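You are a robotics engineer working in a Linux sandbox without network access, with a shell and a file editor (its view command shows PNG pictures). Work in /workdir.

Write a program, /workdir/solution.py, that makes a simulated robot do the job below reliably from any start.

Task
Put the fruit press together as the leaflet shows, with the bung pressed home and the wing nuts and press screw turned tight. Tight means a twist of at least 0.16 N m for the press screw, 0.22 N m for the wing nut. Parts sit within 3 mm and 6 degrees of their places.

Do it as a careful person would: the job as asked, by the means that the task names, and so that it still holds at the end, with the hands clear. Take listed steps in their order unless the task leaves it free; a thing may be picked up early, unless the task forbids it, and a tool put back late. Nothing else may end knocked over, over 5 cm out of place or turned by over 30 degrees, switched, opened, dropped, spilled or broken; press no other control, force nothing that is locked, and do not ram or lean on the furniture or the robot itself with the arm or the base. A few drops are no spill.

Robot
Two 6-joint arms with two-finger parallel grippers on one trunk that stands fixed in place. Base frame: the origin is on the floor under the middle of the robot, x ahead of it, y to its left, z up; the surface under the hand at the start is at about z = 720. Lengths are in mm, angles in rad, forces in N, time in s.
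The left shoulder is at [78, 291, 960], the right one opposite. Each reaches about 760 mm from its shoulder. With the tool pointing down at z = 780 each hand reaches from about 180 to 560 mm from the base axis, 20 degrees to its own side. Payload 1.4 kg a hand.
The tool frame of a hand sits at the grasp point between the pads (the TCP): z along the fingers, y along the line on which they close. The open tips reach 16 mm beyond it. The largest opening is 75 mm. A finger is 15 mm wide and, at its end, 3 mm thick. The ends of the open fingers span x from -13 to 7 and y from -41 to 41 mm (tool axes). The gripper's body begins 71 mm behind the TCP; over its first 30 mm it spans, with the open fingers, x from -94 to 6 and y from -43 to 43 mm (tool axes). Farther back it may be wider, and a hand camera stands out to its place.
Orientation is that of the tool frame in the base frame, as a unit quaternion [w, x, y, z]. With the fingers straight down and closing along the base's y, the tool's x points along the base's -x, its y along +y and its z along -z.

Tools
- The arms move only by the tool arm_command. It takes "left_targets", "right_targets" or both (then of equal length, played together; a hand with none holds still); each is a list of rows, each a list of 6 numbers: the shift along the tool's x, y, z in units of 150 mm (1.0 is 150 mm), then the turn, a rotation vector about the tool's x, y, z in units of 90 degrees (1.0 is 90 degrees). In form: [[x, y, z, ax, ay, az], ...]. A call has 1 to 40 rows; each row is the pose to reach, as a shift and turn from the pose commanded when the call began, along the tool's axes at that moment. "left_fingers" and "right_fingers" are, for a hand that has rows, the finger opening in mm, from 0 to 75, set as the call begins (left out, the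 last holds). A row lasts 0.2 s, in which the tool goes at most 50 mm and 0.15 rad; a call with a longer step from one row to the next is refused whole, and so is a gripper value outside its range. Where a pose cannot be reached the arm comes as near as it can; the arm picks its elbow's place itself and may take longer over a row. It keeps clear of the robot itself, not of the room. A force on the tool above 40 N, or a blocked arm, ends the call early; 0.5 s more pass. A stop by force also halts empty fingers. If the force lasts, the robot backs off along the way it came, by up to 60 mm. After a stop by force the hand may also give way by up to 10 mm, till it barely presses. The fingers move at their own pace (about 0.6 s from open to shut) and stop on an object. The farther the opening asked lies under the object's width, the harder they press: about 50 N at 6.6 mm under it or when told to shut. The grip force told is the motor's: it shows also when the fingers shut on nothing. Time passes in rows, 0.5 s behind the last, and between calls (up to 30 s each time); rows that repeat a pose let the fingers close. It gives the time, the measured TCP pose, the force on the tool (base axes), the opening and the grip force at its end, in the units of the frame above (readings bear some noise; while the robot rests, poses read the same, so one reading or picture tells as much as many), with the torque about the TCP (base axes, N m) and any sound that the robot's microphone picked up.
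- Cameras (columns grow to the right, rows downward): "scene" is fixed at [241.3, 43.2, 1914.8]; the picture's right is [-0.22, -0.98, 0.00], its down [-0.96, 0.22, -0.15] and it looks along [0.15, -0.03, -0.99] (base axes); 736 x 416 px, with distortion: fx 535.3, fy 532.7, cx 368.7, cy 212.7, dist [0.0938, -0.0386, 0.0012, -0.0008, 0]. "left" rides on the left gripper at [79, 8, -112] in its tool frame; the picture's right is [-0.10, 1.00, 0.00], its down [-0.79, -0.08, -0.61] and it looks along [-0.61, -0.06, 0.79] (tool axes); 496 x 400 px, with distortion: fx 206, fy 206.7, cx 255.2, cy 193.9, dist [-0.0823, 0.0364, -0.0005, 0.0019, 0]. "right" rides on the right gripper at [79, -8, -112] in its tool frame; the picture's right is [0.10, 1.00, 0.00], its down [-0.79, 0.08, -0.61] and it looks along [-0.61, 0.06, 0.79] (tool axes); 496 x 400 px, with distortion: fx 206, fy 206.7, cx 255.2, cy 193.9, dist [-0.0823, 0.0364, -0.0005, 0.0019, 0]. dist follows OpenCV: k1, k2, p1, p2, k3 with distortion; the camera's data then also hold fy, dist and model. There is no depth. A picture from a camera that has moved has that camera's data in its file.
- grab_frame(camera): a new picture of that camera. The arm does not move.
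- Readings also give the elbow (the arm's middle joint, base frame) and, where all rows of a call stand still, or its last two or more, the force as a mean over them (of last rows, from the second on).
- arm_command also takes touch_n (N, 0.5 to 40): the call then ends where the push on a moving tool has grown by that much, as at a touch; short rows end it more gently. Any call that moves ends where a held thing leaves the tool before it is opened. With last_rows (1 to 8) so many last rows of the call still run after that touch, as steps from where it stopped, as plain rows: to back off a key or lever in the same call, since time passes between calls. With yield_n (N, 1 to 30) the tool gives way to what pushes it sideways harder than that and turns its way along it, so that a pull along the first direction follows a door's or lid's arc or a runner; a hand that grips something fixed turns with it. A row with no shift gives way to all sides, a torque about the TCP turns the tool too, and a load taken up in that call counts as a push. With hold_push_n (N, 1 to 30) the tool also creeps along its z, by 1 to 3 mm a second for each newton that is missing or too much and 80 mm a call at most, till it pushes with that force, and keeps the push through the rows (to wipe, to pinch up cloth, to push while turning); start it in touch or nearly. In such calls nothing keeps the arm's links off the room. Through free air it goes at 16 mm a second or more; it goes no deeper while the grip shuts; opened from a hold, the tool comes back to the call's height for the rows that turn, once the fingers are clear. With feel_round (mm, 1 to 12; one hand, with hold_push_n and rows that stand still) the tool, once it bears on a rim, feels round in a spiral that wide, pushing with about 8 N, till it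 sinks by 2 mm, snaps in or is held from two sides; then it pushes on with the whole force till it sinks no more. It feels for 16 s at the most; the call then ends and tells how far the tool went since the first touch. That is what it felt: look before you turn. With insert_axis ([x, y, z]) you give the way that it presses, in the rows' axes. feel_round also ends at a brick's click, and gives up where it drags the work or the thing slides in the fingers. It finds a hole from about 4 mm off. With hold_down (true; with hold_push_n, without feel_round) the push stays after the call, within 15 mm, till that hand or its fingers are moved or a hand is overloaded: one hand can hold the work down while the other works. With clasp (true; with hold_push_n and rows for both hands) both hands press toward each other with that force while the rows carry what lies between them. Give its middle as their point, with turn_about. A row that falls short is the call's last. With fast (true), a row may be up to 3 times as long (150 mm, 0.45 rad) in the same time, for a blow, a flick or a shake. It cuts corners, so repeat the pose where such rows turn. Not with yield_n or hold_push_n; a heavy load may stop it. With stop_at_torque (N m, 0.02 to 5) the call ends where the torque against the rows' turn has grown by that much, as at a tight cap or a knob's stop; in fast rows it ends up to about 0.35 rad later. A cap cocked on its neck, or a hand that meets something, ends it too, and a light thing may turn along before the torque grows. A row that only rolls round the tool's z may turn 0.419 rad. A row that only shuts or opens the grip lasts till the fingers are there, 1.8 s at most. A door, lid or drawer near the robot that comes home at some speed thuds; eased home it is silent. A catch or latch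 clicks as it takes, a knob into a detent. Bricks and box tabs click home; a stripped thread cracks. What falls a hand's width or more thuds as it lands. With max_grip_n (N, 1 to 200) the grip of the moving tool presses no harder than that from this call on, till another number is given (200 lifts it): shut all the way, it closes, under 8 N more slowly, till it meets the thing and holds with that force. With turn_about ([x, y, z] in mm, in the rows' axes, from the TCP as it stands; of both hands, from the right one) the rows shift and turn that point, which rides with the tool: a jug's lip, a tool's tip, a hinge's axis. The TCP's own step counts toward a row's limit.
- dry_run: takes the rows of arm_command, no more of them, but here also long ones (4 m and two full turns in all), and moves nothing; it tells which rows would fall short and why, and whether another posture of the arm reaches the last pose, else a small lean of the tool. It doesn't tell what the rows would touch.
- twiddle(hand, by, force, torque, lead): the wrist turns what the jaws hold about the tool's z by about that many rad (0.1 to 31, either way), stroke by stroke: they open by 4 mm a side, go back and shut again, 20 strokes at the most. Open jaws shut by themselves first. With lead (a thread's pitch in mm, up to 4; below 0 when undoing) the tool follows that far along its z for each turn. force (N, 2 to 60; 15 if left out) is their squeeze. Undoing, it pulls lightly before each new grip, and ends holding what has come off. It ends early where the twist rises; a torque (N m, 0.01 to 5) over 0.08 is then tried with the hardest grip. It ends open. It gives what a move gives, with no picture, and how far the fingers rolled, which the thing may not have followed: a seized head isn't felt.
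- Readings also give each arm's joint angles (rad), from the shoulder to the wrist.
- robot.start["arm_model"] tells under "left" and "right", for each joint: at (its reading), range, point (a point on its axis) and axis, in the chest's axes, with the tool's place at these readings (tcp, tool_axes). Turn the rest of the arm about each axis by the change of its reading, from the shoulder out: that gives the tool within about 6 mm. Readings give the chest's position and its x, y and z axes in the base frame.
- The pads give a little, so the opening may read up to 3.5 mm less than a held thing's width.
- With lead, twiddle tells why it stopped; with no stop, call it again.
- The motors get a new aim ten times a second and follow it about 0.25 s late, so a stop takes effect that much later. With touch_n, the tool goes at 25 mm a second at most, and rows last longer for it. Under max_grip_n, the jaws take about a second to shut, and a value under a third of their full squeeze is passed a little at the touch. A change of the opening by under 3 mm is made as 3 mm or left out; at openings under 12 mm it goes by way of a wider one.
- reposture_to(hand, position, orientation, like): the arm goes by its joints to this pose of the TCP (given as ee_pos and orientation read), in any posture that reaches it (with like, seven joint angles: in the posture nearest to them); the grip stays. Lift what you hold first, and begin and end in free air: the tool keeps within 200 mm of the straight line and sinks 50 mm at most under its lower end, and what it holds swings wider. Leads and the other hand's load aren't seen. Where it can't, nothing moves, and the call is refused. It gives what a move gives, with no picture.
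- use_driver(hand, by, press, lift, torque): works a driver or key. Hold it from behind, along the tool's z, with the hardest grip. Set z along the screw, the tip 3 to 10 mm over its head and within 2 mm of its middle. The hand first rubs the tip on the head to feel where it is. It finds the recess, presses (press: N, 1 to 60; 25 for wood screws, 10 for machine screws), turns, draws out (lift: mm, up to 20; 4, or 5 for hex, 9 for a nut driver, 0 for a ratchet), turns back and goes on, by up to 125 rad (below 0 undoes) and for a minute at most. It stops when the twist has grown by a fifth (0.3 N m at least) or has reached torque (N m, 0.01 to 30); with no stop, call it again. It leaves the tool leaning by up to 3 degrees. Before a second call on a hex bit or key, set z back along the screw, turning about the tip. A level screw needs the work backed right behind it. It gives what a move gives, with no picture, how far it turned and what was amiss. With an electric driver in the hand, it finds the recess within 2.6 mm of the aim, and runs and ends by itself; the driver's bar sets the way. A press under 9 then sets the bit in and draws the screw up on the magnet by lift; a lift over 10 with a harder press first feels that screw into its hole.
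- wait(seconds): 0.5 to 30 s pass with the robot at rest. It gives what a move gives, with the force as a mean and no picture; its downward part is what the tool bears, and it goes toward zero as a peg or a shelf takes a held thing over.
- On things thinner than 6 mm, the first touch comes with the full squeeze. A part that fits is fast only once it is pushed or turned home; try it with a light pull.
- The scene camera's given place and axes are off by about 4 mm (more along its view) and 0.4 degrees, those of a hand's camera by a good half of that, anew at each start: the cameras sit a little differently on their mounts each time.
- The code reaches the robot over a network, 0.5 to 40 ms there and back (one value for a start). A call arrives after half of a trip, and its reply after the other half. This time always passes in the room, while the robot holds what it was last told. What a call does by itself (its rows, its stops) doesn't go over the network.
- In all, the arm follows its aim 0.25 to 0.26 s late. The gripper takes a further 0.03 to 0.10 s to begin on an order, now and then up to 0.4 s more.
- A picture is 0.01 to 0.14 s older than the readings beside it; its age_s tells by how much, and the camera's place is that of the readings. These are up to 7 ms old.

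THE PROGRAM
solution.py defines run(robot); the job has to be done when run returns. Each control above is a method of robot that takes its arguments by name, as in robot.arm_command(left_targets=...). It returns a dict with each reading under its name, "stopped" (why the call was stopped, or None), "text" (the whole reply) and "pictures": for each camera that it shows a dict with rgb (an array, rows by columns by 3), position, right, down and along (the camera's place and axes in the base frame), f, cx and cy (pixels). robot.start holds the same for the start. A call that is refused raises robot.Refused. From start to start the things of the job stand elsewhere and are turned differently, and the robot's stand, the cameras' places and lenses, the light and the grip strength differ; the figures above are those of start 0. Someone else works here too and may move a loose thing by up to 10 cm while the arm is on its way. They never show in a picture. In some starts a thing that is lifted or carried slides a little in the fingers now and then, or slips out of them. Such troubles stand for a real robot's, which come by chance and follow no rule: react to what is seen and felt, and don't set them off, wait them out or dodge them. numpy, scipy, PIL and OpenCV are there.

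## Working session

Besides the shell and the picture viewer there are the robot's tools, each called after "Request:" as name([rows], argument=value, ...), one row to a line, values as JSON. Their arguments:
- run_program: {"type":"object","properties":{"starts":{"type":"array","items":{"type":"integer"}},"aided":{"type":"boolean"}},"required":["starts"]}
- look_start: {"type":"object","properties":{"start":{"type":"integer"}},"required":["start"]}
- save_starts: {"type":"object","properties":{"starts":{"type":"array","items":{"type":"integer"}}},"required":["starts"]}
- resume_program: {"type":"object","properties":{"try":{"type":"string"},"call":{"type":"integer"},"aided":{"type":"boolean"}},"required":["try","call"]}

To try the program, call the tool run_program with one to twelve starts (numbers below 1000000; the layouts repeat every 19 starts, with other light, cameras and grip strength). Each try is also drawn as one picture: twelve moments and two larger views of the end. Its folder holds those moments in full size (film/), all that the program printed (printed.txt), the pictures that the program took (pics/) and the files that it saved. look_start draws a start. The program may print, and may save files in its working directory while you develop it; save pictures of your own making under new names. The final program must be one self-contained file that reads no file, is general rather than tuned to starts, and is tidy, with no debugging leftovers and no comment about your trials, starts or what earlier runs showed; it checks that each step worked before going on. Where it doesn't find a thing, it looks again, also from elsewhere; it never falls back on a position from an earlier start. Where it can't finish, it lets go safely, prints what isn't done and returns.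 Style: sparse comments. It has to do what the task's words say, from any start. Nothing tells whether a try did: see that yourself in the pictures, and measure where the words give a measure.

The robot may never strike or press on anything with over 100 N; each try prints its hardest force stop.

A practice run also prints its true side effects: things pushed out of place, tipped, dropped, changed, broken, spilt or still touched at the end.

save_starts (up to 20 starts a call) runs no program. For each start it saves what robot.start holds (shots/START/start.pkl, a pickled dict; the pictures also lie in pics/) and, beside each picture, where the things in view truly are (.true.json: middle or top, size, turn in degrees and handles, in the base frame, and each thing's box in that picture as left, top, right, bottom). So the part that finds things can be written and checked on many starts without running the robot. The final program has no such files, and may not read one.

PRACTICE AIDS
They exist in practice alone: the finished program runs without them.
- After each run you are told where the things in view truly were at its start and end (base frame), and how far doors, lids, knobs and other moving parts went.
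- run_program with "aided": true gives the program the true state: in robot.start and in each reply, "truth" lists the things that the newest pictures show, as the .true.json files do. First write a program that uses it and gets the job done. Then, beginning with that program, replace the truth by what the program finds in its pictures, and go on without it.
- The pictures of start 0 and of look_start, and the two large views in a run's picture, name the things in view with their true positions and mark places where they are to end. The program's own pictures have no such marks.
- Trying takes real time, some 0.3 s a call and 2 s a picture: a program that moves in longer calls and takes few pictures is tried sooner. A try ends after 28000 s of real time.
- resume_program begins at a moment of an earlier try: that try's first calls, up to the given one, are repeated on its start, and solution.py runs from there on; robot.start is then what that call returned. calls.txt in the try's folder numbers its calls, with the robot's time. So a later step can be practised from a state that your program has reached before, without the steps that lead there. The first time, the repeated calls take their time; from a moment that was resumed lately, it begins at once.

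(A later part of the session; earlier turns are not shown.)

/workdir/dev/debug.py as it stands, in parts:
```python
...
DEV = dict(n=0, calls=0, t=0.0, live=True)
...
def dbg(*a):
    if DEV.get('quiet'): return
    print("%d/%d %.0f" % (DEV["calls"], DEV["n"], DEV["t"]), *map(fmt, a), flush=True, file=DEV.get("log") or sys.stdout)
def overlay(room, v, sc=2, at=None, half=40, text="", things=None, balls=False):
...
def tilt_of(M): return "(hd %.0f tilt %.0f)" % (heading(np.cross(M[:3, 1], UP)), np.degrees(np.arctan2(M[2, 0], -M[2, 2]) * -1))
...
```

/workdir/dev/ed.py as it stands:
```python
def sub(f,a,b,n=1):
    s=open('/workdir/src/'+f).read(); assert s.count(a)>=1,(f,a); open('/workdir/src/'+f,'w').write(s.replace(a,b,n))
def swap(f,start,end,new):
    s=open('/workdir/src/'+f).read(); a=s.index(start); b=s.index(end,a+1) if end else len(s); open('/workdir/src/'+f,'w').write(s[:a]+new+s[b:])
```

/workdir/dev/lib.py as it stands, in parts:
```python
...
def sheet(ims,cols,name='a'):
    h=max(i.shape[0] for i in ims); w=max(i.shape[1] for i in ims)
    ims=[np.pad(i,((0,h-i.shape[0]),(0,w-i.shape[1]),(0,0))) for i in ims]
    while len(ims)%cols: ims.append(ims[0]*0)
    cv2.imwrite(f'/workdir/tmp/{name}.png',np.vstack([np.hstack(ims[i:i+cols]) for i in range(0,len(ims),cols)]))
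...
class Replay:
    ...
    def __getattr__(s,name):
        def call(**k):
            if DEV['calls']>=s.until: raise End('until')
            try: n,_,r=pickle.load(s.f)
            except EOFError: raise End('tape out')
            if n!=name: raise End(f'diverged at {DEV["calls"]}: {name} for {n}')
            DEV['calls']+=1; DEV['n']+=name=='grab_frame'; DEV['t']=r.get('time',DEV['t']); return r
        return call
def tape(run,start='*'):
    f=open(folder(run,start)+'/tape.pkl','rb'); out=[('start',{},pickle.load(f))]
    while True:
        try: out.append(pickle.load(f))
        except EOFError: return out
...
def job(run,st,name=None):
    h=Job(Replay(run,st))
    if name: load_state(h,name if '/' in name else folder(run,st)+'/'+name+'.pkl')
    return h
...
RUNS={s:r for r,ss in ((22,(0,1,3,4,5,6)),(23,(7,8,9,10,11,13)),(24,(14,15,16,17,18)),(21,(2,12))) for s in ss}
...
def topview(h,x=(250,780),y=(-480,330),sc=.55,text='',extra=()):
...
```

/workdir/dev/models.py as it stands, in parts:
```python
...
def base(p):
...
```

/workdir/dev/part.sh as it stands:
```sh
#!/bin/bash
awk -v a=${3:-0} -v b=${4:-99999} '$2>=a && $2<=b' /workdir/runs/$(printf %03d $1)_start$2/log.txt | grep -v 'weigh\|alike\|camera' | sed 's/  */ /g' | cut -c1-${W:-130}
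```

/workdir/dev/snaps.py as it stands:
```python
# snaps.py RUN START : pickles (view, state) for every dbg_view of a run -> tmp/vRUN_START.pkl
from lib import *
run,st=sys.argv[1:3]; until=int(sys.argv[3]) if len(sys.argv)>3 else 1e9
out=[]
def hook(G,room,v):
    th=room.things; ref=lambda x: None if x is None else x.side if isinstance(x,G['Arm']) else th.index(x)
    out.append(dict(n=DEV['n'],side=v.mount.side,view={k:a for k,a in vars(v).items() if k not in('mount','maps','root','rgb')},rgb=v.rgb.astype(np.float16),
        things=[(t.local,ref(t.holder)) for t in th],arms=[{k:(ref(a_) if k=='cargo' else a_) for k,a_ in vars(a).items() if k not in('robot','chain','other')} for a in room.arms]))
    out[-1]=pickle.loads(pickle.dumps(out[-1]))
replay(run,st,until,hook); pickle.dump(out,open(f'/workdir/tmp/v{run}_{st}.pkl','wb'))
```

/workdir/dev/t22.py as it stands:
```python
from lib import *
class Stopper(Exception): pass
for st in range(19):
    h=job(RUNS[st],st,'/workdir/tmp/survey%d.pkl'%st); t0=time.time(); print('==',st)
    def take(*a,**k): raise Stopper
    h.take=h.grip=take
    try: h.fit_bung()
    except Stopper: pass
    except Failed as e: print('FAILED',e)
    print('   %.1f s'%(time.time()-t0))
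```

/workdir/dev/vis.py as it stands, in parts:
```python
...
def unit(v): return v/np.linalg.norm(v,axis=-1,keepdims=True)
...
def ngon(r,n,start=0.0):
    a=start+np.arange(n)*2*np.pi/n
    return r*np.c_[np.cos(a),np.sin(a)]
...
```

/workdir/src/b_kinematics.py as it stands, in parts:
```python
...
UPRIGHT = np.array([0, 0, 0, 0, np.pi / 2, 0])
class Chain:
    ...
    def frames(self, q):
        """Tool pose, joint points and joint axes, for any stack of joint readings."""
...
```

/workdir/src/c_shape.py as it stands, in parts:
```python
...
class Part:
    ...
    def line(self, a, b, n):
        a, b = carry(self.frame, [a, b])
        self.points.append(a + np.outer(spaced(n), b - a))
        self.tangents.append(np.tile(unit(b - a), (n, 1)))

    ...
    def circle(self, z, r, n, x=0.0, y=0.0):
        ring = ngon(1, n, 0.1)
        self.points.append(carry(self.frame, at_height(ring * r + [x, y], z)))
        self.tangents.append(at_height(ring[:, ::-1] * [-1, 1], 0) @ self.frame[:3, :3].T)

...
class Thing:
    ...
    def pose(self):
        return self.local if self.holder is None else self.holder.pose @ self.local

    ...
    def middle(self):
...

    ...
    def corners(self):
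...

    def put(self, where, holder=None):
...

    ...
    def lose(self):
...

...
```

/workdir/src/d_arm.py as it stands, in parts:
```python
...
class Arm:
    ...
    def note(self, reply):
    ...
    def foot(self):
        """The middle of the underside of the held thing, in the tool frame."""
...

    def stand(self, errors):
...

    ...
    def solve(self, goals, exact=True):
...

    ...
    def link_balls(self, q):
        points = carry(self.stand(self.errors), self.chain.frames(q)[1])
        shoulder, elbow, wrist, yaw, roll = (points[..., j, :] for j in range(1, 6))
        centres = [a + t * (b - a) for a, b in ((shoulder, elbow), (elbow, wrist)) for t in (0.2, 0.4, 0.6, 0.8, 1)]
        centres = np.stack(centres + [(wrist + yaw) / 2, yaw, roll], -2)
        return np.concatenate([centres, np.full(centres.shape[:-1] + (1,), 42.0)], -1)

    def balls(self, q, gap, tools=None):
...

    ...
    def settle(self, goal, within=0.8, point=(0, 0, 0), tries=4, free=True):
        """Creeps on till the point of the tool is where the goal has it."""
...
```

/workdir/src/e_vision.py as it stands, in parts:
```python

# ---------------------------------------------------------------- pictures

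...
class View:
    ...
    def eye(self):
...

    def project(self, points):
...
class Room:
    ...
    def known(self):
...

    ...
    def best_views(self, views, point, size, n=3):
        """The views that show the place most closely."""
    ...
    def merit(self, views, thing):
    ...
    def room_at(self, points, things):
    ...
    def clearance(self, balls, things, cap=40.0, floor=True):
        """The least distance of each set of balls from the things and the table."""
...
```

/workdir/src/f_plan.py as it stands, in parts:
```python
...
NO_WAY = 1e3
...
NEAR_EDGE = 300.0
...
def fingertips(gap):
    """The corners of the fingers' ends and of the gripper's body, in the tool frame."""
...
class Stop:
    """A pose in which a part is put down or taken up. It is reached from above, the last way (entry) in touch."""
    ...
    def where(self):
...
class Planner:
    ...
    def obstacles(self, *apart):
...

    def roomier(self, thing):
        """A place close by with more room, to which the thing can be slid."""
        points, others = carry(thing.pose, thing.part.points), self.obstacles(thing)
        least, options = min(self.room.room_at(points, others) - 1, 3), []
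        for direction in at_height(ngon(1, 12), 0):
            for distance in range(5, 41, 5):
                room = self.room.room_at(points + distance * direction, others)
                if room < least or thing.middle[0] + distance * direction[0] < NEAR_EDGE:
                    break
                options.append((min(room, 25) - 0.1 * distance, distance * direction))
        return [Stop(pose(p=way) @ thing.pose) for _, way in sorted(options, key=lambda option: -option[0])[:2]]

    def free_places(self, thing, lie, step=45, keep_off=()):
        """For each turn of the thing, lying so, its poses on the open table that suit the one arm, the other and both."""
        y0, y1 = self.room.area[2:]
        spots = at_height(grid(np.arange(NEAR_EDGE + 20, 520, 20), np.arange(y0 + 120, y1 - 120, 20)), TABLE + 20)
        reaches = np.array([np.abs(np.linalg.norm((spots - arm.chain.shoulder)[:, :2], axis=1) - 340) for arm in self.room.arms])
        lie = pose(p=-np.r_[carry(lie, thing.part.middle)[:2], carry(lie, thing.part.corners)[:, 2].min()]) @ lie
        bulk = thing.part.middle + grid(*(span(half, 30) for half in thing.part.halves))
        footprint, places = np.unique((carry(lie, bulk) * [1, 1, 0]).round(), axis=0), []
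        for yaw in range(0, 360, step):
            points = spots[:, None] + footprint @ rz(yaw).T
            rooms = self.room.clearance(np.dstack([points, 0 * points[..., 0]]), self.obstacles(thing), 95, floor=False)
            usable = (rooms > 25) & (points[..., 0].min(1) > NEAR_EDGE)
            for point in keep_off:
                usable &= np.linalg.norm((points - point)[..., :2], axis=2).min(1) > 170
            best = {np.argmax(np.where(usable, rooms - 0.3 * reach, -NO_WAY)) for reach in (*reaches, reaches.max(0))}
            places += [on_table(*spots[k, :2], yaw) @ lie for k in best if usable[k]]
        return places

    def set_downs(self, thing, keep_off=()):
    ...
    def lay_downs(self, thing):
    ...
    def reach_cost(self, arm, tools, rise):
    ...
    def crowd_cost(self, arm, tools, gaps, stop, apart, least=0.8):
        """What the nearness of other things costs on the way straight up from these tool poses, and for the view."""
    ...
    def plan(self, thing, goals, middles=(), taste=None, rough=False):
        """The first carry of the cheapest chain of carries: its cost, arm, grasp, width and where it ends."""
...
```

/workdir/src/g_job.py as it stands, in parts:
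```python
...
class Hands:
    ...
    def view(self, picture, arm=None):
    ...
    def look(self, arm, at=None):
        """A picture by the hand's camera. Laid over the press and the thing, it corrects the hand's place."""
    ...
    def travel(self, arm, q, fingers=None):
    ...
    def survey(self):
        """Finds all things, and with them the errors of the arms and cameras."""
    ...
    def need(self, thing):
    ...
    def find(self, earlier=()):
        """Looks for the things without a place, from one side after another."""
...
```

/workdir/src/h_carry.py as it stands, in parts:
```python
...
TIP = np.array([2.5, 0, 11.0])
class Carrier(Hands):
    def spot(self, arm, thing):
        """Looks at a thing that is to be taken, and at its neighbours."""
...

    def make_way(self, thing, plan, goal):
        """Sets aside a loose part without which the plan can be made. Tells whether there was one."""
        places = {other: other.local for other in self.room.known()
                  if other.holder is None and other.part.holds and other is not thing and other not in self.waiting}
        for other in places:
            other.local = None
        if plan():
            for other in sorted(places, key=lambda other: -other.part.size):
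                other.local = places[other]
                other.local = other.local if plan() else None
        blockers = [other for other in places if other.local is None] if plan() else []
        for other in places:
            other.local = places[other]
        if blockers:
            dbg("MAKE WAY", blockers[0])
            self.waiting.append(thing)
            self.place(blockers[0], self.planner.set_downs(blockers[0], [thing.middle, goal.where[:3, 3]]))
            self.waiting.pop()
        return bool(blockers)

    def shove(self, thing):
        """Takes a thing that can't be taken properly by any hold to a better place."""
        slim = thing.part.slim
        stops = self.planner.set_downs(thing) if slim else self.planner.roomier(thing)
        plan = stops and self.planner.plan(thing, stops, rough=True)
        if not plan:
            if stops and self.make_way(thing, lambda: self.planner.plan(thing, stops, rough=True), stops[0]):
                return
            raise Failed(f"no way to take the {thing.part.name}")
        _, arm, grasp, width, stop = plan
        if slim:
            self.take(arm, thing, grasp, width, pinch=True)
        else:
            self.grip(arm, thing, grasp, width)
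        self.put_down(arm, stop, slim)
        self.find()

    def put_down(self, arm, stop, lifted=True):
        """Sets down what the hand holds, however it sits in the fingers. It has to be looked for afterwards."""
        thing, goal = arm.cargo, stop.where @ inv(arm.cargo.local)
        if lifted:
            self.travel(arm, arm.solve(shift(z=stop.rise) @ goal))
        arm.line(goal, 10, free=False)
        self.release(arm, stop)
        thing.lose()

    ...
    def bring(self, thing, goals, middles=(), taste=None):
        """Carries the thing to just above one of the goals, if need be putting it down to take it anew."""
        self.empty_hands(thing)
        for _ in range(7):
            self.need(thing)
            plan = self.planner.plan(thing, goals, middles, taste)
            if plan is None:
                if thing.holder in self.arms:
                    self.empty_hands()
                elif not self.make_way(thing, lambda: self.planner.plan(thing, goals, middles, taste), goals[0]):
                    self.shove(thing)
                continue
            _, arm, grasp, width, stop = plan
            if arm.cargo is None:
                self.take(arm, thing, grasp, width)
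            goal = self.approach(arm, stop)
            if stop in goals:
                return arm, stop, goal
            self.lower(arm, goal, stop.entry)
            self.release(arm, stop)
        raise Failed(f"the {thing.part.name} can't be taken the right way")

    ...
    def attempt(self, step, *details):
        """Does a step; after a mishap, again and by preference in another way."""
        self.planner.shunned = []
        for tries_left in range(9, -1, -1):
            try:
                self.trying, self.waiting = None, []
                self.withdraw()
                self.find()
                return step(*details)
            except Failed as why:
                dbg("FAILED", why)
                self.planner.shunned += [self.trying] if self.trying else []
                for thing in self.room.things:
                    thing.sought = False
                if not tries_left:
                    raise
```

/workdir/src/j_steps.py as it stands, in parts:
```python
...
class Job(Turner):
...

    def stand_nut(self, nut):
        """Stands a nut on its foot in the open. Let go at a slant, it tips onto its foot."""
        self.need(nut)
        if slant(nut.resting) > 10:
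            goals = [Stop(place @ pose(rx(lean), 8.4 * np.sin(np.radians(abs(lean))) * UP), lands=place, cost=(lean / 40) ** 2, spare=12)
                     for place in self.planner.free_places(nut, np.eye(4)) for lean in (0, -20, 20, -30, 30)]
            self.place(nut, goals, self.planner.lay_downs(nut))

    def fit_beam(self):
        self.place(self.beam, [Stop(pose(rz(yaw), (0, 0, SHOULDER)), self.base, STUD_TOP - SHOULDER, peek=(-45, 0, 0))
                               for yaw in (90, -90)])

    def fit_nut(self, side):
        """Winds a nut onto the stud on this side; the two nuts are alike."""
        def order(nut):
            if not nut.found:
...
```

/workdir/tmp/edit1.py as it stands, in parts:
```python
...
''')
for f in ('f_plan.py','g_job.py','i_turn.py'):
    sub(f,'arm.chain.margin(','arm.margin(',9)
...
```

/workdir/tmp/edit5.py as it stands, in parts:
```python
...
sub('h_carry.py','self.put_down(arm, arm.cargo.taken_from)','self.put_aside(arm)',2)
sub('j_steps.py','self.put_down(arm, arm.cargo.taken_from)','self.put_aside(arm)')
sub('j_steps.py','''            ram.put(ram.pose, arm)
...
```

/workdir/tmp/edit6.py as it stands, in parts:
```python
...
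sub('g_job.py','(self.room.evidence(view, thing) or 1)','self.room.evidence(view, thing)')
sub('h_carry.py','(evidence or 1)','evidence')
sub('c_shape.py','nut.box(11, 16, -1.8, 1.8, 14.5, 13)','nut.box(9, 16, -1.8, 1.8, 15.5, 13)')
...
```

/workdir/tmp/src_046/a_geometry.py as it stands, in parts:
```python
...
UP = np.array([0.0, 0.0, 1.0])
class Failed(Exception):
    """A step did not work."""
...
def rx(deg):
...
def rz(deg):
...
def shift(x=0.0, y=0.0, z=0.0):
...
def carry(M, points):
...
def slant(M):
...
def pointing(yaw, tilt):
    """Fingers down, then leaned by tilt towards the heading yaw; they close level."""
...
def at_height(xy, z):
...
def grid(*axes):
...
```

```bash
cd /workdir/dev; cat > t57.py <<'E'
from lib import *
run,st,n=map(int,sys.argv[1:4]); ims={}
want=[int(a)+k for a in sys.argv[4:] for k in (1,2,3)]
for name,k,r in tape(run,st)[1:]:
    if name=='grab_frame':
        n+=1
        if n in want:
            im=r['pictures'][k['camera']]['rgb'][::-1,::-1,::-1][175:285,175:305]
            im=(255*(im/255.)**.6).astype(np.uint8)
            im=cv2.resize(np.ascontiguousarray(im),None,fx=2.3,fy=2.3,interpolation=cv2.INTER_CUBIC); cv2.putText(im,'%d'%(n),(3,18),0,.6,(0,255,255),1); ims[n]=im
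sheet([ims[n] for n in want if n in ims],6)
E
python3 t57.py 51 2 106 145 166 179 187 208 200 237 266; W=170 ./part.sh 51 2 1753 1772 | grep -v try
```

```text
1064/247 1753 FIND wing nut[342.3 206.3 733.6 yaw 2.8 slant 125.0]
1064/247 1753 LAID wing nut[342.3 206.3 733.6 yaw 2.8 slant 125.0]
1064/247 1753 STAND wing nut[342.3 206.3 733.6 yaw 2.8 slant 125.0]
1064/247 1753 plan wing nut 5.06 carries 1 left tilts (hd 3 tilt 10) (hd -45 tilt 10) width 11 to [320.0 170.1 724.2 yaw -45.0 slant 30.0]
1066/248 1756 spot wing nut[341.9 205.8 733.6 yaw 2.9 slant 125.0] 0.66 77 0.62
1068/249 1759 spot wing nut[340.7 205.9 733.6 yaw 3.1 slant 125.0] 0.62 74 0.41
1072/249 1765 at grasp [ 1.38 -1.99 -10.53]
1073/249 1766 on table [ 1.01 -1.73 -9.7 ] 1.46
1074/249 1767 STOPPED stopped in row 1 (left hand): the arm was blocked (forearm on something outside); the commanded pose is now the measured one []
1078/249 1771 FAILED the arm was stopped
```

View /workdir/tmp/a.png

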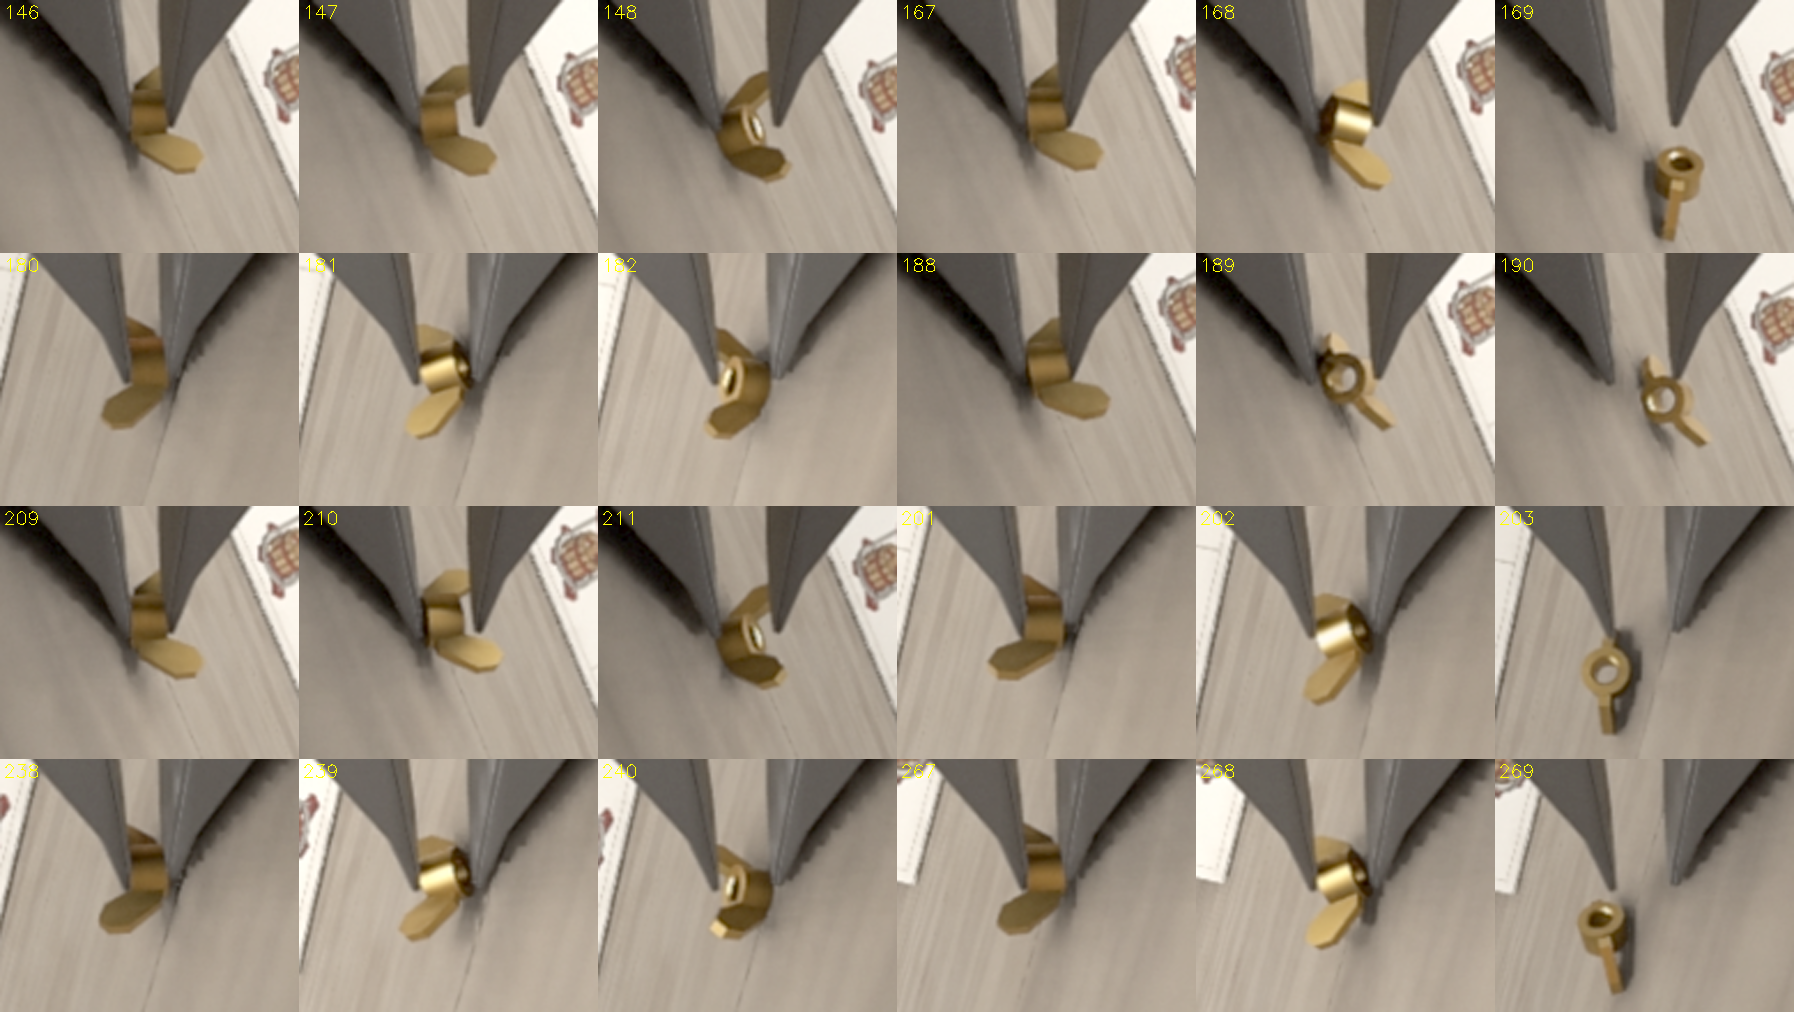

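```bash
cd /workdir/dev; cat > t58.py <<'E'
from lib import *
h=job(48,2,'s15'); T=tape(51,2); a=h.left
for c in (1066,1068,1070,1072,1073,1074):
    name,k,r=T[c-512]; a.note(r); print(c,name,a.motors.round(2),a.pose[:3,3].round(1),r.get('left_contact_force'),r.get('stopped'))
name,k,r=T[1072-512]; a.note(r)
B=a.link_balls(a.q); print(B.round(0))
for t in h.planner.obstacles():
    d=h.room.clearance(a.balls(a.q,25)[:,None],[t],200,floor=False)
    if d.min()<70: print(t.part.name,d.min().round(1),d.argmin()-len(d))
print(T[1074-512][2]['text'][:900])
E
python3 t58.py
```

```text
Traceback (most recent call last):
  File "/workdir/dev/t58.py", line 4, in <module>
    name,k,r=T[c-512]; a.note(r); print(c,name,a.motors.round(2),a.pose[:3,3].round(1),r.get('left_contact_force'),r.get('stopped'))
                       ~~~~~~^^^
  File "/workdir/src/d_arm.py", line 84, in note
    q = np.array(reply[self.side + "_joint angles"])[JOINTS]
                 ~~~~~^^^^^^^^^^^^^^^^^^^^^^^^^^^^^
KeyError: 'left_joint angles'
```

```bash
cd /workdir/dev; cat > t58.py <<'E'
from lib import *
h=job(48,2,'s15'); T=tape(51,2); a=h.left
for c in (1067,1069,1070,1072,1073,1074):
    name,k,r=T[c-512]
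    if name=='grab_frame': continue
    a.note(r); print(c,name,a.motors.round(2),a.pose[:3,3].round(1),r.get('left_contact_force'),r.get('stopped'))
name,k,r=T[1072-512]; a.note(r)
B=a.link_balls(a.q); print(B.round(0))
for t in h.planner.obstacles():
    d=h.room.clearance(a.balls(a.q,25)[:,None],[t],200,floor=False)
    if d.min()<70: print(t.part.name,d.min().round(1),d.argmin()-len(d))
print(T[1074-512][2]['text'][:900])
E
python3 t58.py
```

```text
1067 arm_command [0.64 0.73 1.83 0.82 2.17 0.65] [339.4 189.3 771.6] [-0.1, -0.3, 1.2] None
1069 arm_command [0.64 0.73 1.83 0.83 2.18 0.67] [338.6 192.  773.4] [0.5, -0.2, 0.7] None
1070 arm_command [0.64 0.78 1.84 0.77 2.2  0.65] [337.9 193.8 753.9] [-1.1, -0.4, 6.6] None
1072 arm_command [0.64 0.78 1.84 0.77 2.2  0.65] [338.3 195.  753.7] [-2.9, -1.6, 7.8] None
1073 arm_command [0.64 0.78 1.84 0.76 2.2  0.65] [338.6 194.3 752.8] [0.0, -3.0, 11.4] None
1074 arm_command [0.63 0.79 1.85 0.73 2.17 0.65] [337.6 192.4 743.6] [-0.1, -0.2, 0.1] stopped in row 1 (left hand): the arm was blocked (forearm on something outside); the commanded pose is now the measured one
[[ 115.  272.  996.   42.]
 [ 144.  250. 1034.   42.]
 [ 174.  228. 1072.   42.]
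 [ 203.  206. 1110.   42.]
 [ 232.  184. 1148.   42.]
 [ 261.  163. 1112.   42.]
 [ 289.  142. 1076.   42.]
 [ 318.  122. 1040.   42.]
 [ 346.  101. 1004.   42.]
 [ 375.   81.  968.   42.]
 [ 384.   75.  927.   42.]
 [ 393.   69.  886.   42.]
 [ 369.  112.  868.   42.]]
base 26 -47
basket cage 23 -38
cross beam 39 -60
press ram 49 -38
strainer disc 65 -42
bung 46 -38
stave 63 -2
stave 17 -2
stave 46 -42
stave 28 -38
stave 39 -2
stave 19 -2
trunk 19 -13
time: 1767.2
left_ee_pos: [339.2, 185.0, 746.6]
left_orientation: [0.091, 0.023, 0.949, 0.301]
left_contact_force: [-0.1, -0.2, 0.1]
left_mean force: [-0.82, -1.33, 6.42]
left_ft_torque: [-0.02, 0.0, 0.01]
left_finger_gap: 0.0
left_gripper_force: 39.2
left_joint angles: [0.632, 0.792, 0.0, 1.85, 0.726, 2.175, 0.654]
left_elbow: [228.0, 176.9, 1145.1]
right_ee_pos: [223.1, -519.9, 1013.3]
right_orientation: [0.039, 0.086, 0.996, -0.009]
right_contact_force: [0.3, 0.9, 0.0]
right_mean force: [0.41, -0.04, -0.29]
right_ft_torque: [-0.01, -0.01, 0.01]
right_finger_gap: 21.3
right_gripper_force: 0.1
right_joint angles: [-0.855, 0.079, 0.0, 1.6, 1.395, 1.531, -0.682]
right_elbow: [87.0, -330.9, 1223.1]
left joints allow a turn about the tool's z of: [2.793, -1.396]
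the left forearm leant on something, up to 14 N
chest position: [0.0, 0.0, 960.0]
chest axes: [[1.0, 0.0, 0.0002], [0.0, 1.0, 0.0]
```

```bash
cd /workdir/dev; cat > t59.py <<'E'
from lib import *
ims=[]
for st,side in ((17,'left'),(10,'left'),(7,'left'),(7,'right'),(5,'left'),(10,'right'),(17,'right'),(12,'right')):
    h=job(RUNS[st],st,'/workdir/tmp/survey%d.pkl'%st); s=h.robot.start; a=getattr(h,side)
    for b in h.arms: b.note(s); b.correction=np.eye(4)
    v=h.view(s['pictures']['scene']); sc=4
    im=cv2.resize((255*(v.rgb[:,:,::-1]/255)**.7).astype(np.uint8),None,fx=sc,fy=sc,interpolation=cv2.INTER_CUBIC)
    B=a.link_balls(a.q)
    for b in B[-5:]:
        d=np.linalg.norm(b[:3]-v.eye); cv2.circle(im,tuple(((v.project(b[:3])+.5)*sc).astype(int)),int(b[3]/d*v.focal[0]*sc),(0,255,0),1)
    im=cv2.getRectSubPix(im,(450,450),tuple((v.project(B[-2,:3])+.5)*sc)); cv2.putText(im,f'{st} {side}',(3,18),0,.6,(0,255,255),2); ims.append(im)
sheet(ims,4)
M,P,A=a.chain.frames(UPRIGHT); print(P.round(1),A.round(2),M.round(2))
E
python3 t59.py
```

```text
[[  60.  -300.   919.1]
 [  80.1 -300.   960. ]
 [  80.  -300.  1224. ]
 [  20.  -300.  1469. ]
 [ -19.5 -300.  1542.9]
 [  20.1 -300.  1578.3]] [[ 0.  0.  1.]
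 [ 0.  1.  0.]
 [ 0.  1. -0.]
 [ 0.  1.  0.]
 [ 1. -0.  0.]
 [-0.  0.  1.]] [[   1.      0.     -0.     64.01]
 [  -0.      1.      0.   -300.01]
 [   0.     -0.      1.   1709.21]
 [   0.      0.      0.      1.  ]]
```

View /workdir/tmp/a.png

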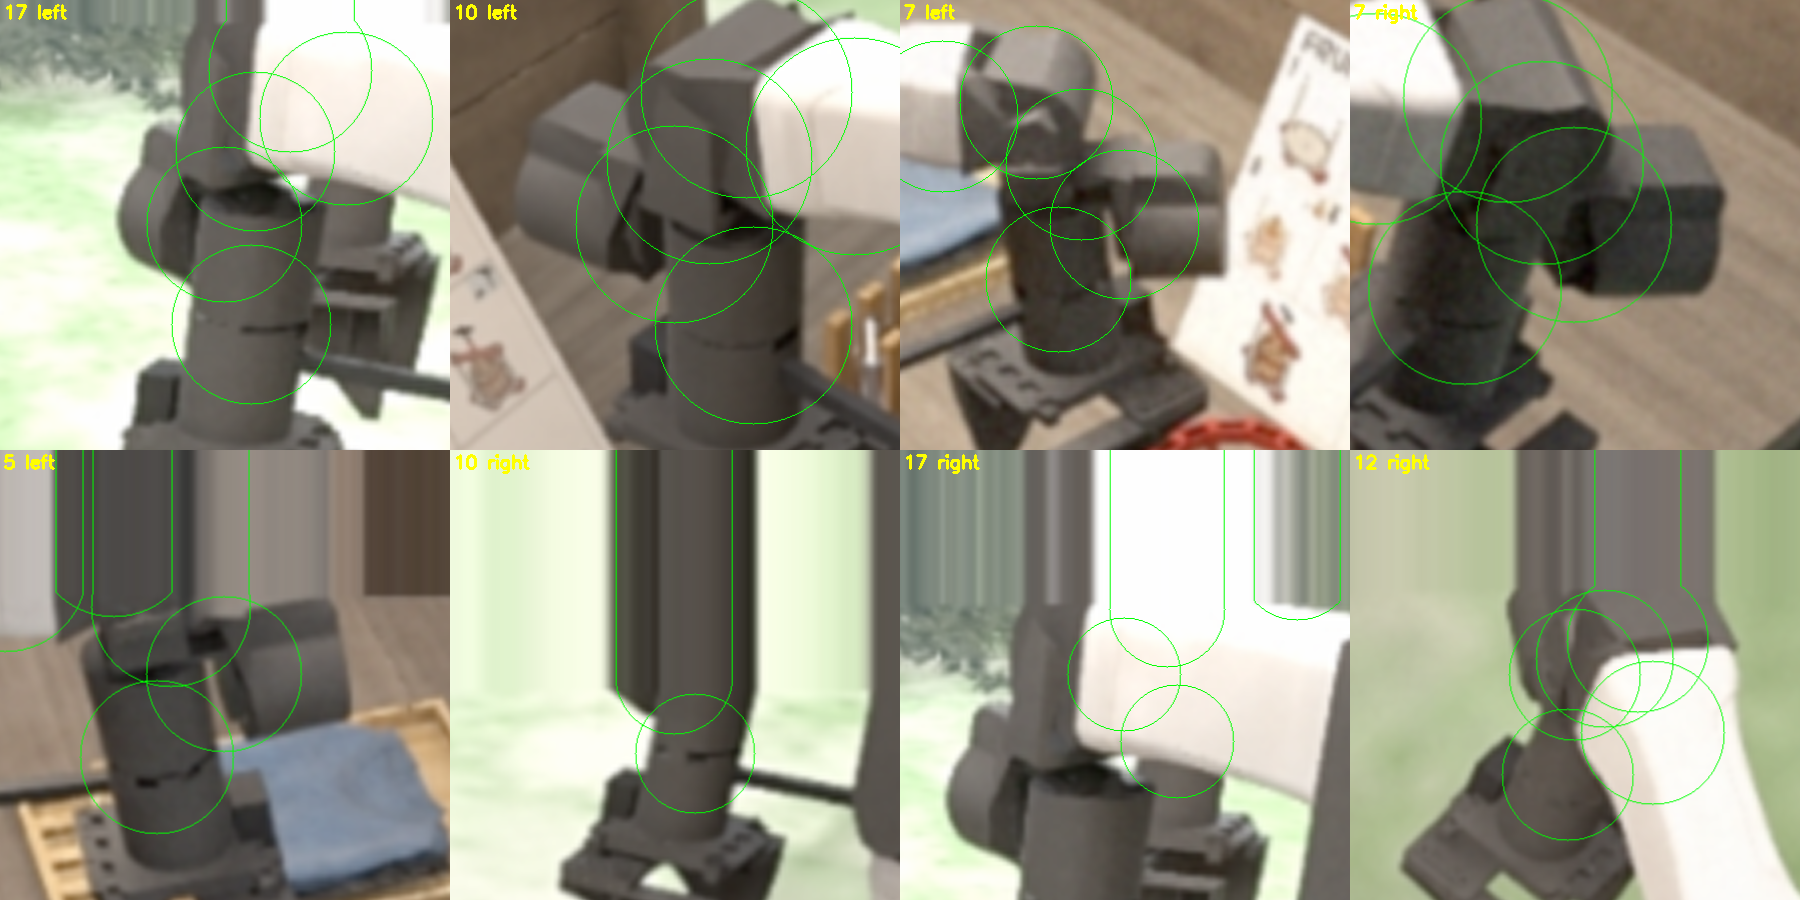

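```bash
cd /workdir; PYTHONPATH=dev python3 - <<'E'
from ed import *
sub('d_arm.py','''        points = carry(self.stand(self.errors), self.chain.frames(q)[1])
        shoulder, elbow, wrist, yaw, roll = (points[..., j, :] for j in range(1, 6))
''','''        _, points, axes = self.chain.frames(q)
        shoulder, elbow, wrist, yaw, roll = (points[..., j, :] for j in range(1, 6))
        motor = yaw + 0.8 * axes[..., 4, :] * ((yaw - roll) * axes[..., 4, :]).sum(-1, keepdims=True)
''')
sub('d_arm.py','''        centres = np.stack(centres + [(wrist + yaw) / 2, yaw, roll], -2)
''','''        centres = carry(self.stand(self.errors), np.stack(centres + [(wrist + yaw) / 2, motor, roll], -2))
''')
swap('j_steps.py','    def stand_nut(self, nut):','    def fit_beam(self):','''    def stand_nut(self, nut):
        """Stands a nut on its foot in the open. Let go at a slant, it tips onto its foot."""
        for _ in range(6):
            self.need(nut)
            if slant(nut.resting) < 10:
                return
            goals = [Stop(place @ pose(rx(side * lean), 8.4 * np.sin(np.radians(lean)) * UP), None, 0, place, cost, spare)
                     for place in self.planner.free_places(nut, np.eye(4)) for side in (-1, 1)
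                     for lean, cost, spare in ((0, 0, 12), (20, 0.25, 12), (30, 0.55, 12), (36, 1.5, 4.5))]
            self.place(nut, goals, self.planner.lay_downs(nut))
            nut.lose()
            self.find()
        raise Failed("the wing nut doesn't stand")

''')
swap('h_carry.py','    def make_way(self, thing, plan, goal):','    def shove(self, thing):','''    def make_way(self, thing, plan):
        """Sets aside a loose part without which the plan can be made. Tells whether there was one."""
        places = {other: other.local for other in self.room.known()
                  if other.holder is None and other.part.holds and other is not thing and other not in self.waiting}
        for other in places:
            other.local = None
        best = plan()
        for other in sorted(places, key=lambda other: -other.part.size) if best else []:
            other.local = places[other]
            still = plan()
            best, other.local = still or best, other.local if still else None
        blockers = [other for other in places if other.local is None] if best else []
        for other in places:
            other.local = places[other]
        if blockers:
            dbg("MAKE WAY", blockers[0])
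            self.waiting.append(thing)
            self.place(blockers[0], self.planner.set_downs(blockers[0], [thing.middle, best[-1].where[:3, 3], self.base.middle]))
            self.waiting.pop()
        return bool(blockers)

''')
sub('h_carry.py','lambda: self.planner.plan(thing, stops, rough=True), stops[0]):','lambda: self.planner.plan(thing, stops, rough=True)):')
sub('h_carry.py','lambda: self.planner.plan(thing, goals, middles, taste), goals[0]):','lambda: self.planner.plan(thing, goals, middles, taste)):')
sub('h_carry.py','range(9, -1, -1)','range(14, -1, -1)')
sub('f_plan.py','''            for point in keep_off:
                usable &= np.linalg.norm((points - point)[..., :2], axis=2).min(1) > 170
''','''            for point in keep_off:
                rooms -= 3 * np.maximum(170 - np.linalg.norm((points - point)[..., :2], axis=2).min(1), 0)
''')
sub('f_plan.py','np.where(usable, rooms - 0.3 * reach, -NO_WAY)','np.where(usable, rooms - 0.3 * reach, -np.inf)')
E
cd dev; python3 t22.py 2>&1 | cut -c1-150 | grep -v '^   '; cat > t60.py <<'E'
from lib import *
st=17; h=Job(Replay(RUNS[st],st)); DEV['log']=io.StringIO(); Hands.find=lambda *a:None
views=[]; orig=h.view
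h.view=lambda p,arm=None:(views.append(orig(p,arm)),views[-1])[1]
h.survey(); DEV['log']=None; dbg(h.base,h.bung,h.bung.middle,h.leaflet,h.cage,h.rack)
V=h.room.best_views(views,h.bung.middle,20,4)
sheet([overlay(h.room,v,6,h.bung.middle,36) for v in V]+[topview(h,sc=.8)],3)
E
python3 t60.py
```

```text
== 0
25/11 39 plan bung 6.59 carries 2 left tilts (hd -65 tilt 40) (hd -30 tilt 40) width 18 to [333.7 469.8 729.0 yaw 150.0 slant 90.0]
== 1
25/11 38 plan bung 7.72 carries 2 right tilts (hd 17 tilt 25) (hd 60 tilt 25) width 18 to [327.9 3.4 729.0 yaw -120.0 slant 90.0]
== 2
25/11 40 plan bung 9.35 carries 3 right tilts (hd -66 tilt 5) (hd 90 tilt 5) width 18 to [360.0 -45.4 729.0 yaw 90.0 slant 90.0]
== 3
25/11 39 plan bung 6.90 carries 2 right tilts (hd 77 tilt 45) (hd 60 tilt 45) width 18 to [312.1 -133.4 729.0 yaw 60.0 slant 90.0]
== 4
25/11 40 plan bung 3.89 carries 1 right tilts (hd 30 tilt 30) (hd 30 tilt 30) width 25.18 to [304.4 -201.7 729.0 yaw -77.4 slant 90.0]
== 5
25/11 38 plan bung 6.20 carries 2 right tilts (hd 27 tilt -0) (hd -60 tilt -0) width 18 to [327.9 -193.9 729.0 yaw 120.0 slant 90.0]
== 6
25/11 39 plan bung 7.57 carries 2 right tilts (hd -63 tilt -5) (hd 120 tilt -5) width 18 to [407.9 -253.8 729.0 yaw 120.0 slant 90.0]
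== 7
25/11 39 plan bung 7.00 carries 2 right tilts (hd -52 tilt -5) (hd 120 tilt -5) width 18 to [312.1 -14.4 729.0 yaw -60.0 slant 90.0]
== 8
25/11 39 plan bung 2.85 carries 1 left tilts (hd -142 tilt -5) (hd 127 tilt -5) width 33.51 to [394.0 407.2 729.0 yaw -61.2 slant 90.0]
== 9
25/11 39 plan bung 4.02 carries 1 right tilts (hd -83 tilt -20) (hd -83 tilt -20) width 20.55 to [320.3 -445.5 729.0 yaw 1.9 slant 90.0]
== 10
25/11 38 plan bung 3.93 carries 1 right tilts (hd 137 tilt -30) (hd 0 tilt 60) width 18 to [417.7 60.0 738.8 yaw 0.1 slant 0.0]
== 11
25/11 39 plan bung 7.18 carries 2 left tilts (hd -68 tilt 30) (hd 90 tilt 30) width 18 to [320.0 464.2 729.0 yaw 90.0 slant 90.0]
== 12
25/11 40 plan bung 3.32 carries 1 right tilts (hd 45 tilt 55) (hd 90 tilt 55) width 18.70 to [320.5 16.8 729.0 yaw 179.6 slant 90.0]
== 13
25/11 40 plan bung 5.39 carries 1 right tilts (hd 22 tilt 40) (hd 68 tilt 40) width 20.64 to [327.7 13.6 729.0 yaw -29.5 slant 90.0]
== 14
25/11 39 plan bung 5.03 carries 1 right tilts (hd 64 tilt -25) (hd 0 tilt 65) width 18 to [415.9 10.7 739.2 yaw 0.1 slant 0.0]
== 15
25/11 41 plan bung 8.29 carries 2 left tilts (hd -3 tilt 45) (hd 60 tilt 45) width 18 to [372.1 205.8 729.0 yaw 60.0 slant 90.0]
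== 16
25/11 40 plan bung 6.79 carries 2 right tilts (hd -9 tilt -5) (hd 60 tilt -5) width 18 to [347.9 -206.6 729.0 yaw -120.0 slant 90.0]
== 17
FAILED no way to take the bung
== 18
25/11 38 plan bung 4.21 carries 1 right tilts (hd -45 tilt 15) (hd 45 tilt 15) width 27.11 to [335.0 33.8 729.0 yaw 106.5 slant 90.0]
25/11 40 base[495.8 60.9 720.3 yaw 0.1 slant 0.0] bung[594.3 62.7 729.0 yaw 10.6 slant 89.8] [593.23  78.46 729.02] leaflet[676.5 189.6 720.0 yaw 5.6 slant 0.0] basket cage[528.4 245.8 719.9 yaw 131.4 slant 0.0] rack[541.4 -194.5 720.1 yaw 0.1 slant 0.0]
```

View /workdir/tmp/a.png

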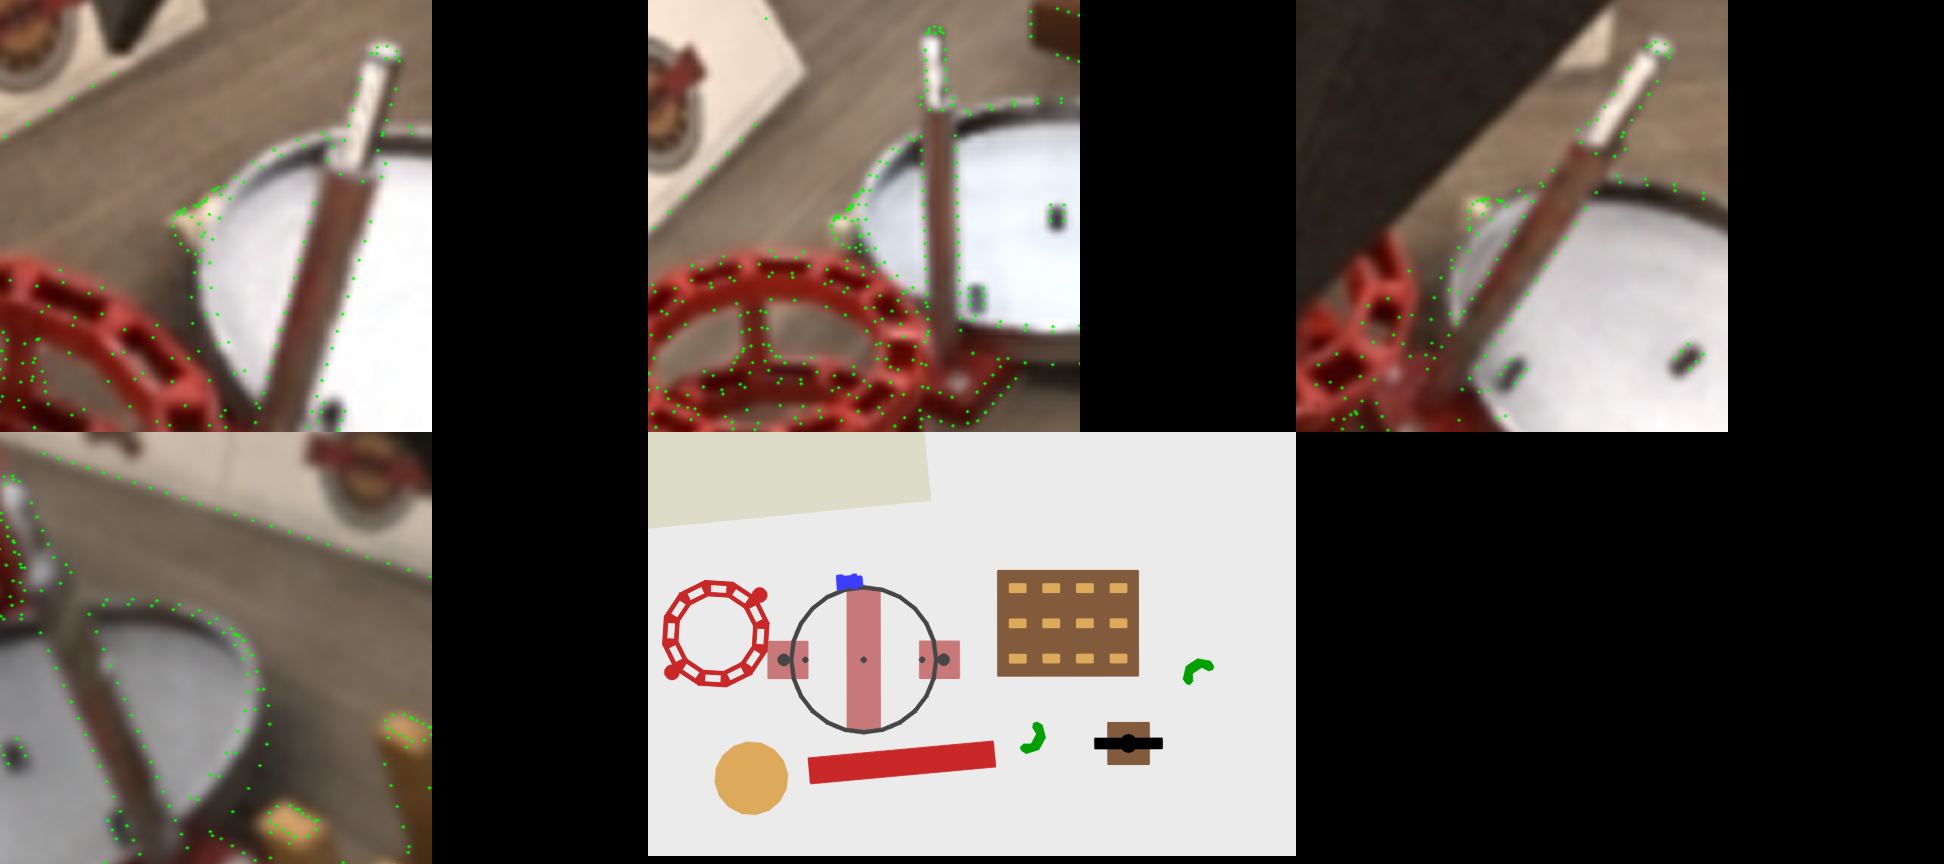

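```bash
cd /workdir; PYTHONPATH=dev python3 - <<'E'
from ed import *
swap('f_plan.py','    def roomier(self, thing):','    def free_places(','''    def slides(self, thing, farthest):
        """Shifts along the table that give the thing more room, best first."""
        points, others = carry(thing.pose, thing.part.points), self.obstacles(thing)
        least, options = min(self.room.room_at(points, others) - 1, 3), []
        for direction in at_height(ngon(1, 24), 0):
            merits = []
            for way in np.outer(np.arange(5, farthest + 1, 5), direction):
                room = self.room.room_at(points + way, others)
                if room < least or thing.middle[0] + way[0] < NEAR_EDGE:
                    break
                merits.append((min(room, 25) - 0.1 * np.linalg.norm(way) - 0.2 * way[0] * thing.part.slim, way))
            options += sorted(merits, key=lambda merit: -merit[0])[:1]
        return [way for _, way in sorted(options, key=lambda option: -option[0])]

    def push(self, thing):
        """How the closed fingertips can push the thing to a better place: arm, first tool pose and shift."""
        yaw, lean, tilt = grid(np.arange(0, 360, 10), np.arange(-40, 41, 10), np.arange(-20, 61, 10)).T
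        attitudes, stop = rz(yaw) @ rx(lean) @ pointing(0, tilt), Stop(thing.pose)
        for way in self.slides(thing, 80):
            behind = unit(way) * (((thing.corners - thing.middle) @ unit(way)).min() - 12)
            tools = pose(attitudes, np.r_[(thing.middle + behind)[:2], thing.corners[:, 2].min() + 7]) @ shift(-1.5, 0, -13)
            way, options = way + 9 * unit(way), []
            for arm in self.room.arms:
                cost = self.reach_cost(arm, tools, stop.rise) + self.reach_cost(arm, pose(p=way) @ tools, stop.rise)
                for share in np.linspace(0, 1, 6):
                    free = cost < NO_WAY
                    if free.any():
                        cost[free] += self.crowd_cost(arm, pose(p=share * way) @ tools[free], np.zeros(free.sum()), stop,
                                                      [thing] if share else [])
                options.append((cost.min(), arm, tools[cost.argmin()], way))
            best = min(options, key=lambda option: option[0])
            if best[0] < NO_WAY and np.linalg.norm(way) > 25:
                dbg("push", float(best[0]), best[1], tilt_of(best[2]), best[2], way)
                return best[1:]
        return None

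''')
swap('h_carry.py','    def shove(self, thing):','    def put_down(','''    def push(self, thing):
        """Pushes a thing along the table with the closed fingertips. It has to be looked for afterwards."""
        plan, place, rise = self.planner.push(thing), thing.middle, Stop(thing.pose).rise
        if plan is None:
            raise Failed(f"no way to take the {thing.part.name}")
        arm, tool, way = plan
        self.travel(arm, arm.solve(shift(z=rise) @ tool), 0)
        self.spot(arm, thing)
        if np.linalg.norm(thing.middle - place) > 8:
            raise Failed(f"the {thing.part.name} lies otherwise")
        arm.line(shift(z=45) @ tool, 20)
        self.look(arm, self.base)
        arm.settle(shift(z=45) @ tool, 1.2, TIP)
        arm.line(tool, 8, free=False)
        arm.line(pose(p=way) @ tool, 5, free=False)
        arm.line(pose(p=rise * UP - 8 * unit(way)) @ arm.pose, 12, free=False)
        thing.put(pose(p=way) @ thing.pose)
        thing.lose()

    def shove(self, thing):
        """Takes a thing that can't be taken properly by any hold to a better place."""
        slim, planner = thing.part.slim, self.planner
        stops = planner.set_downs(thing) if slim else [Stop(pose(p=way) @ thing.pose) for way in planner.slides(thing, 40)[:3]]
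        plan = planner.plan(thing, stops, rough=True)
        if plan:
            _, arm, grasp, width, stop = plan
            (self.take if slim else self.grip)(arm, thing, grasp, width, pinch=slim)
            self.put_down(arm, stop, slim)
        elif not self.make_way(thing, lambda: planner.plan(thing, stops, rough=True)):
            self.push(thing)
        self.find()

''')
E
cd dev; cat > t61.py <<'E'
from lib import *
st=17; h=job(RUNS[st],st,'/workdir/tmp/survey%d.pkl'%st); t0=time.time(); P=h.planner
print([w.round() for w in P.slides(h.bung,80)])
r=P.push(h.bung); print(time.time()-t0)
if r:
    for f in (1,.7,.4):
        p0=h.bung.pose; h.bung.put(pose(p=r[2]*f)@p0); dbg(h.bung); print(bool(P.plan(h.bung,P.set_downs(h.bung),rough=True))); h.bung.put(p0)
print(P.plan(h.beam,[],rough=True))
E
python3 t61.py
```

```text
[array([ 0., 65.,  0.]), array([13., 48.,  0.]), array([20., 35.,  0.]), array([26., 15.,  0.]), array([25., 25.,  0.]), array([29.,  8.,  0.]), array([29., -8.,  0.]), array([30.,  0.,  0.]), array([ 26., -15.,   0.]), array([ 28., -28.,   0.]), array([ 28., -48.,   0.]), array([ 21., -77.,   0.]), array([-0., -5.,  0.])]
2.44228458404541
None
```

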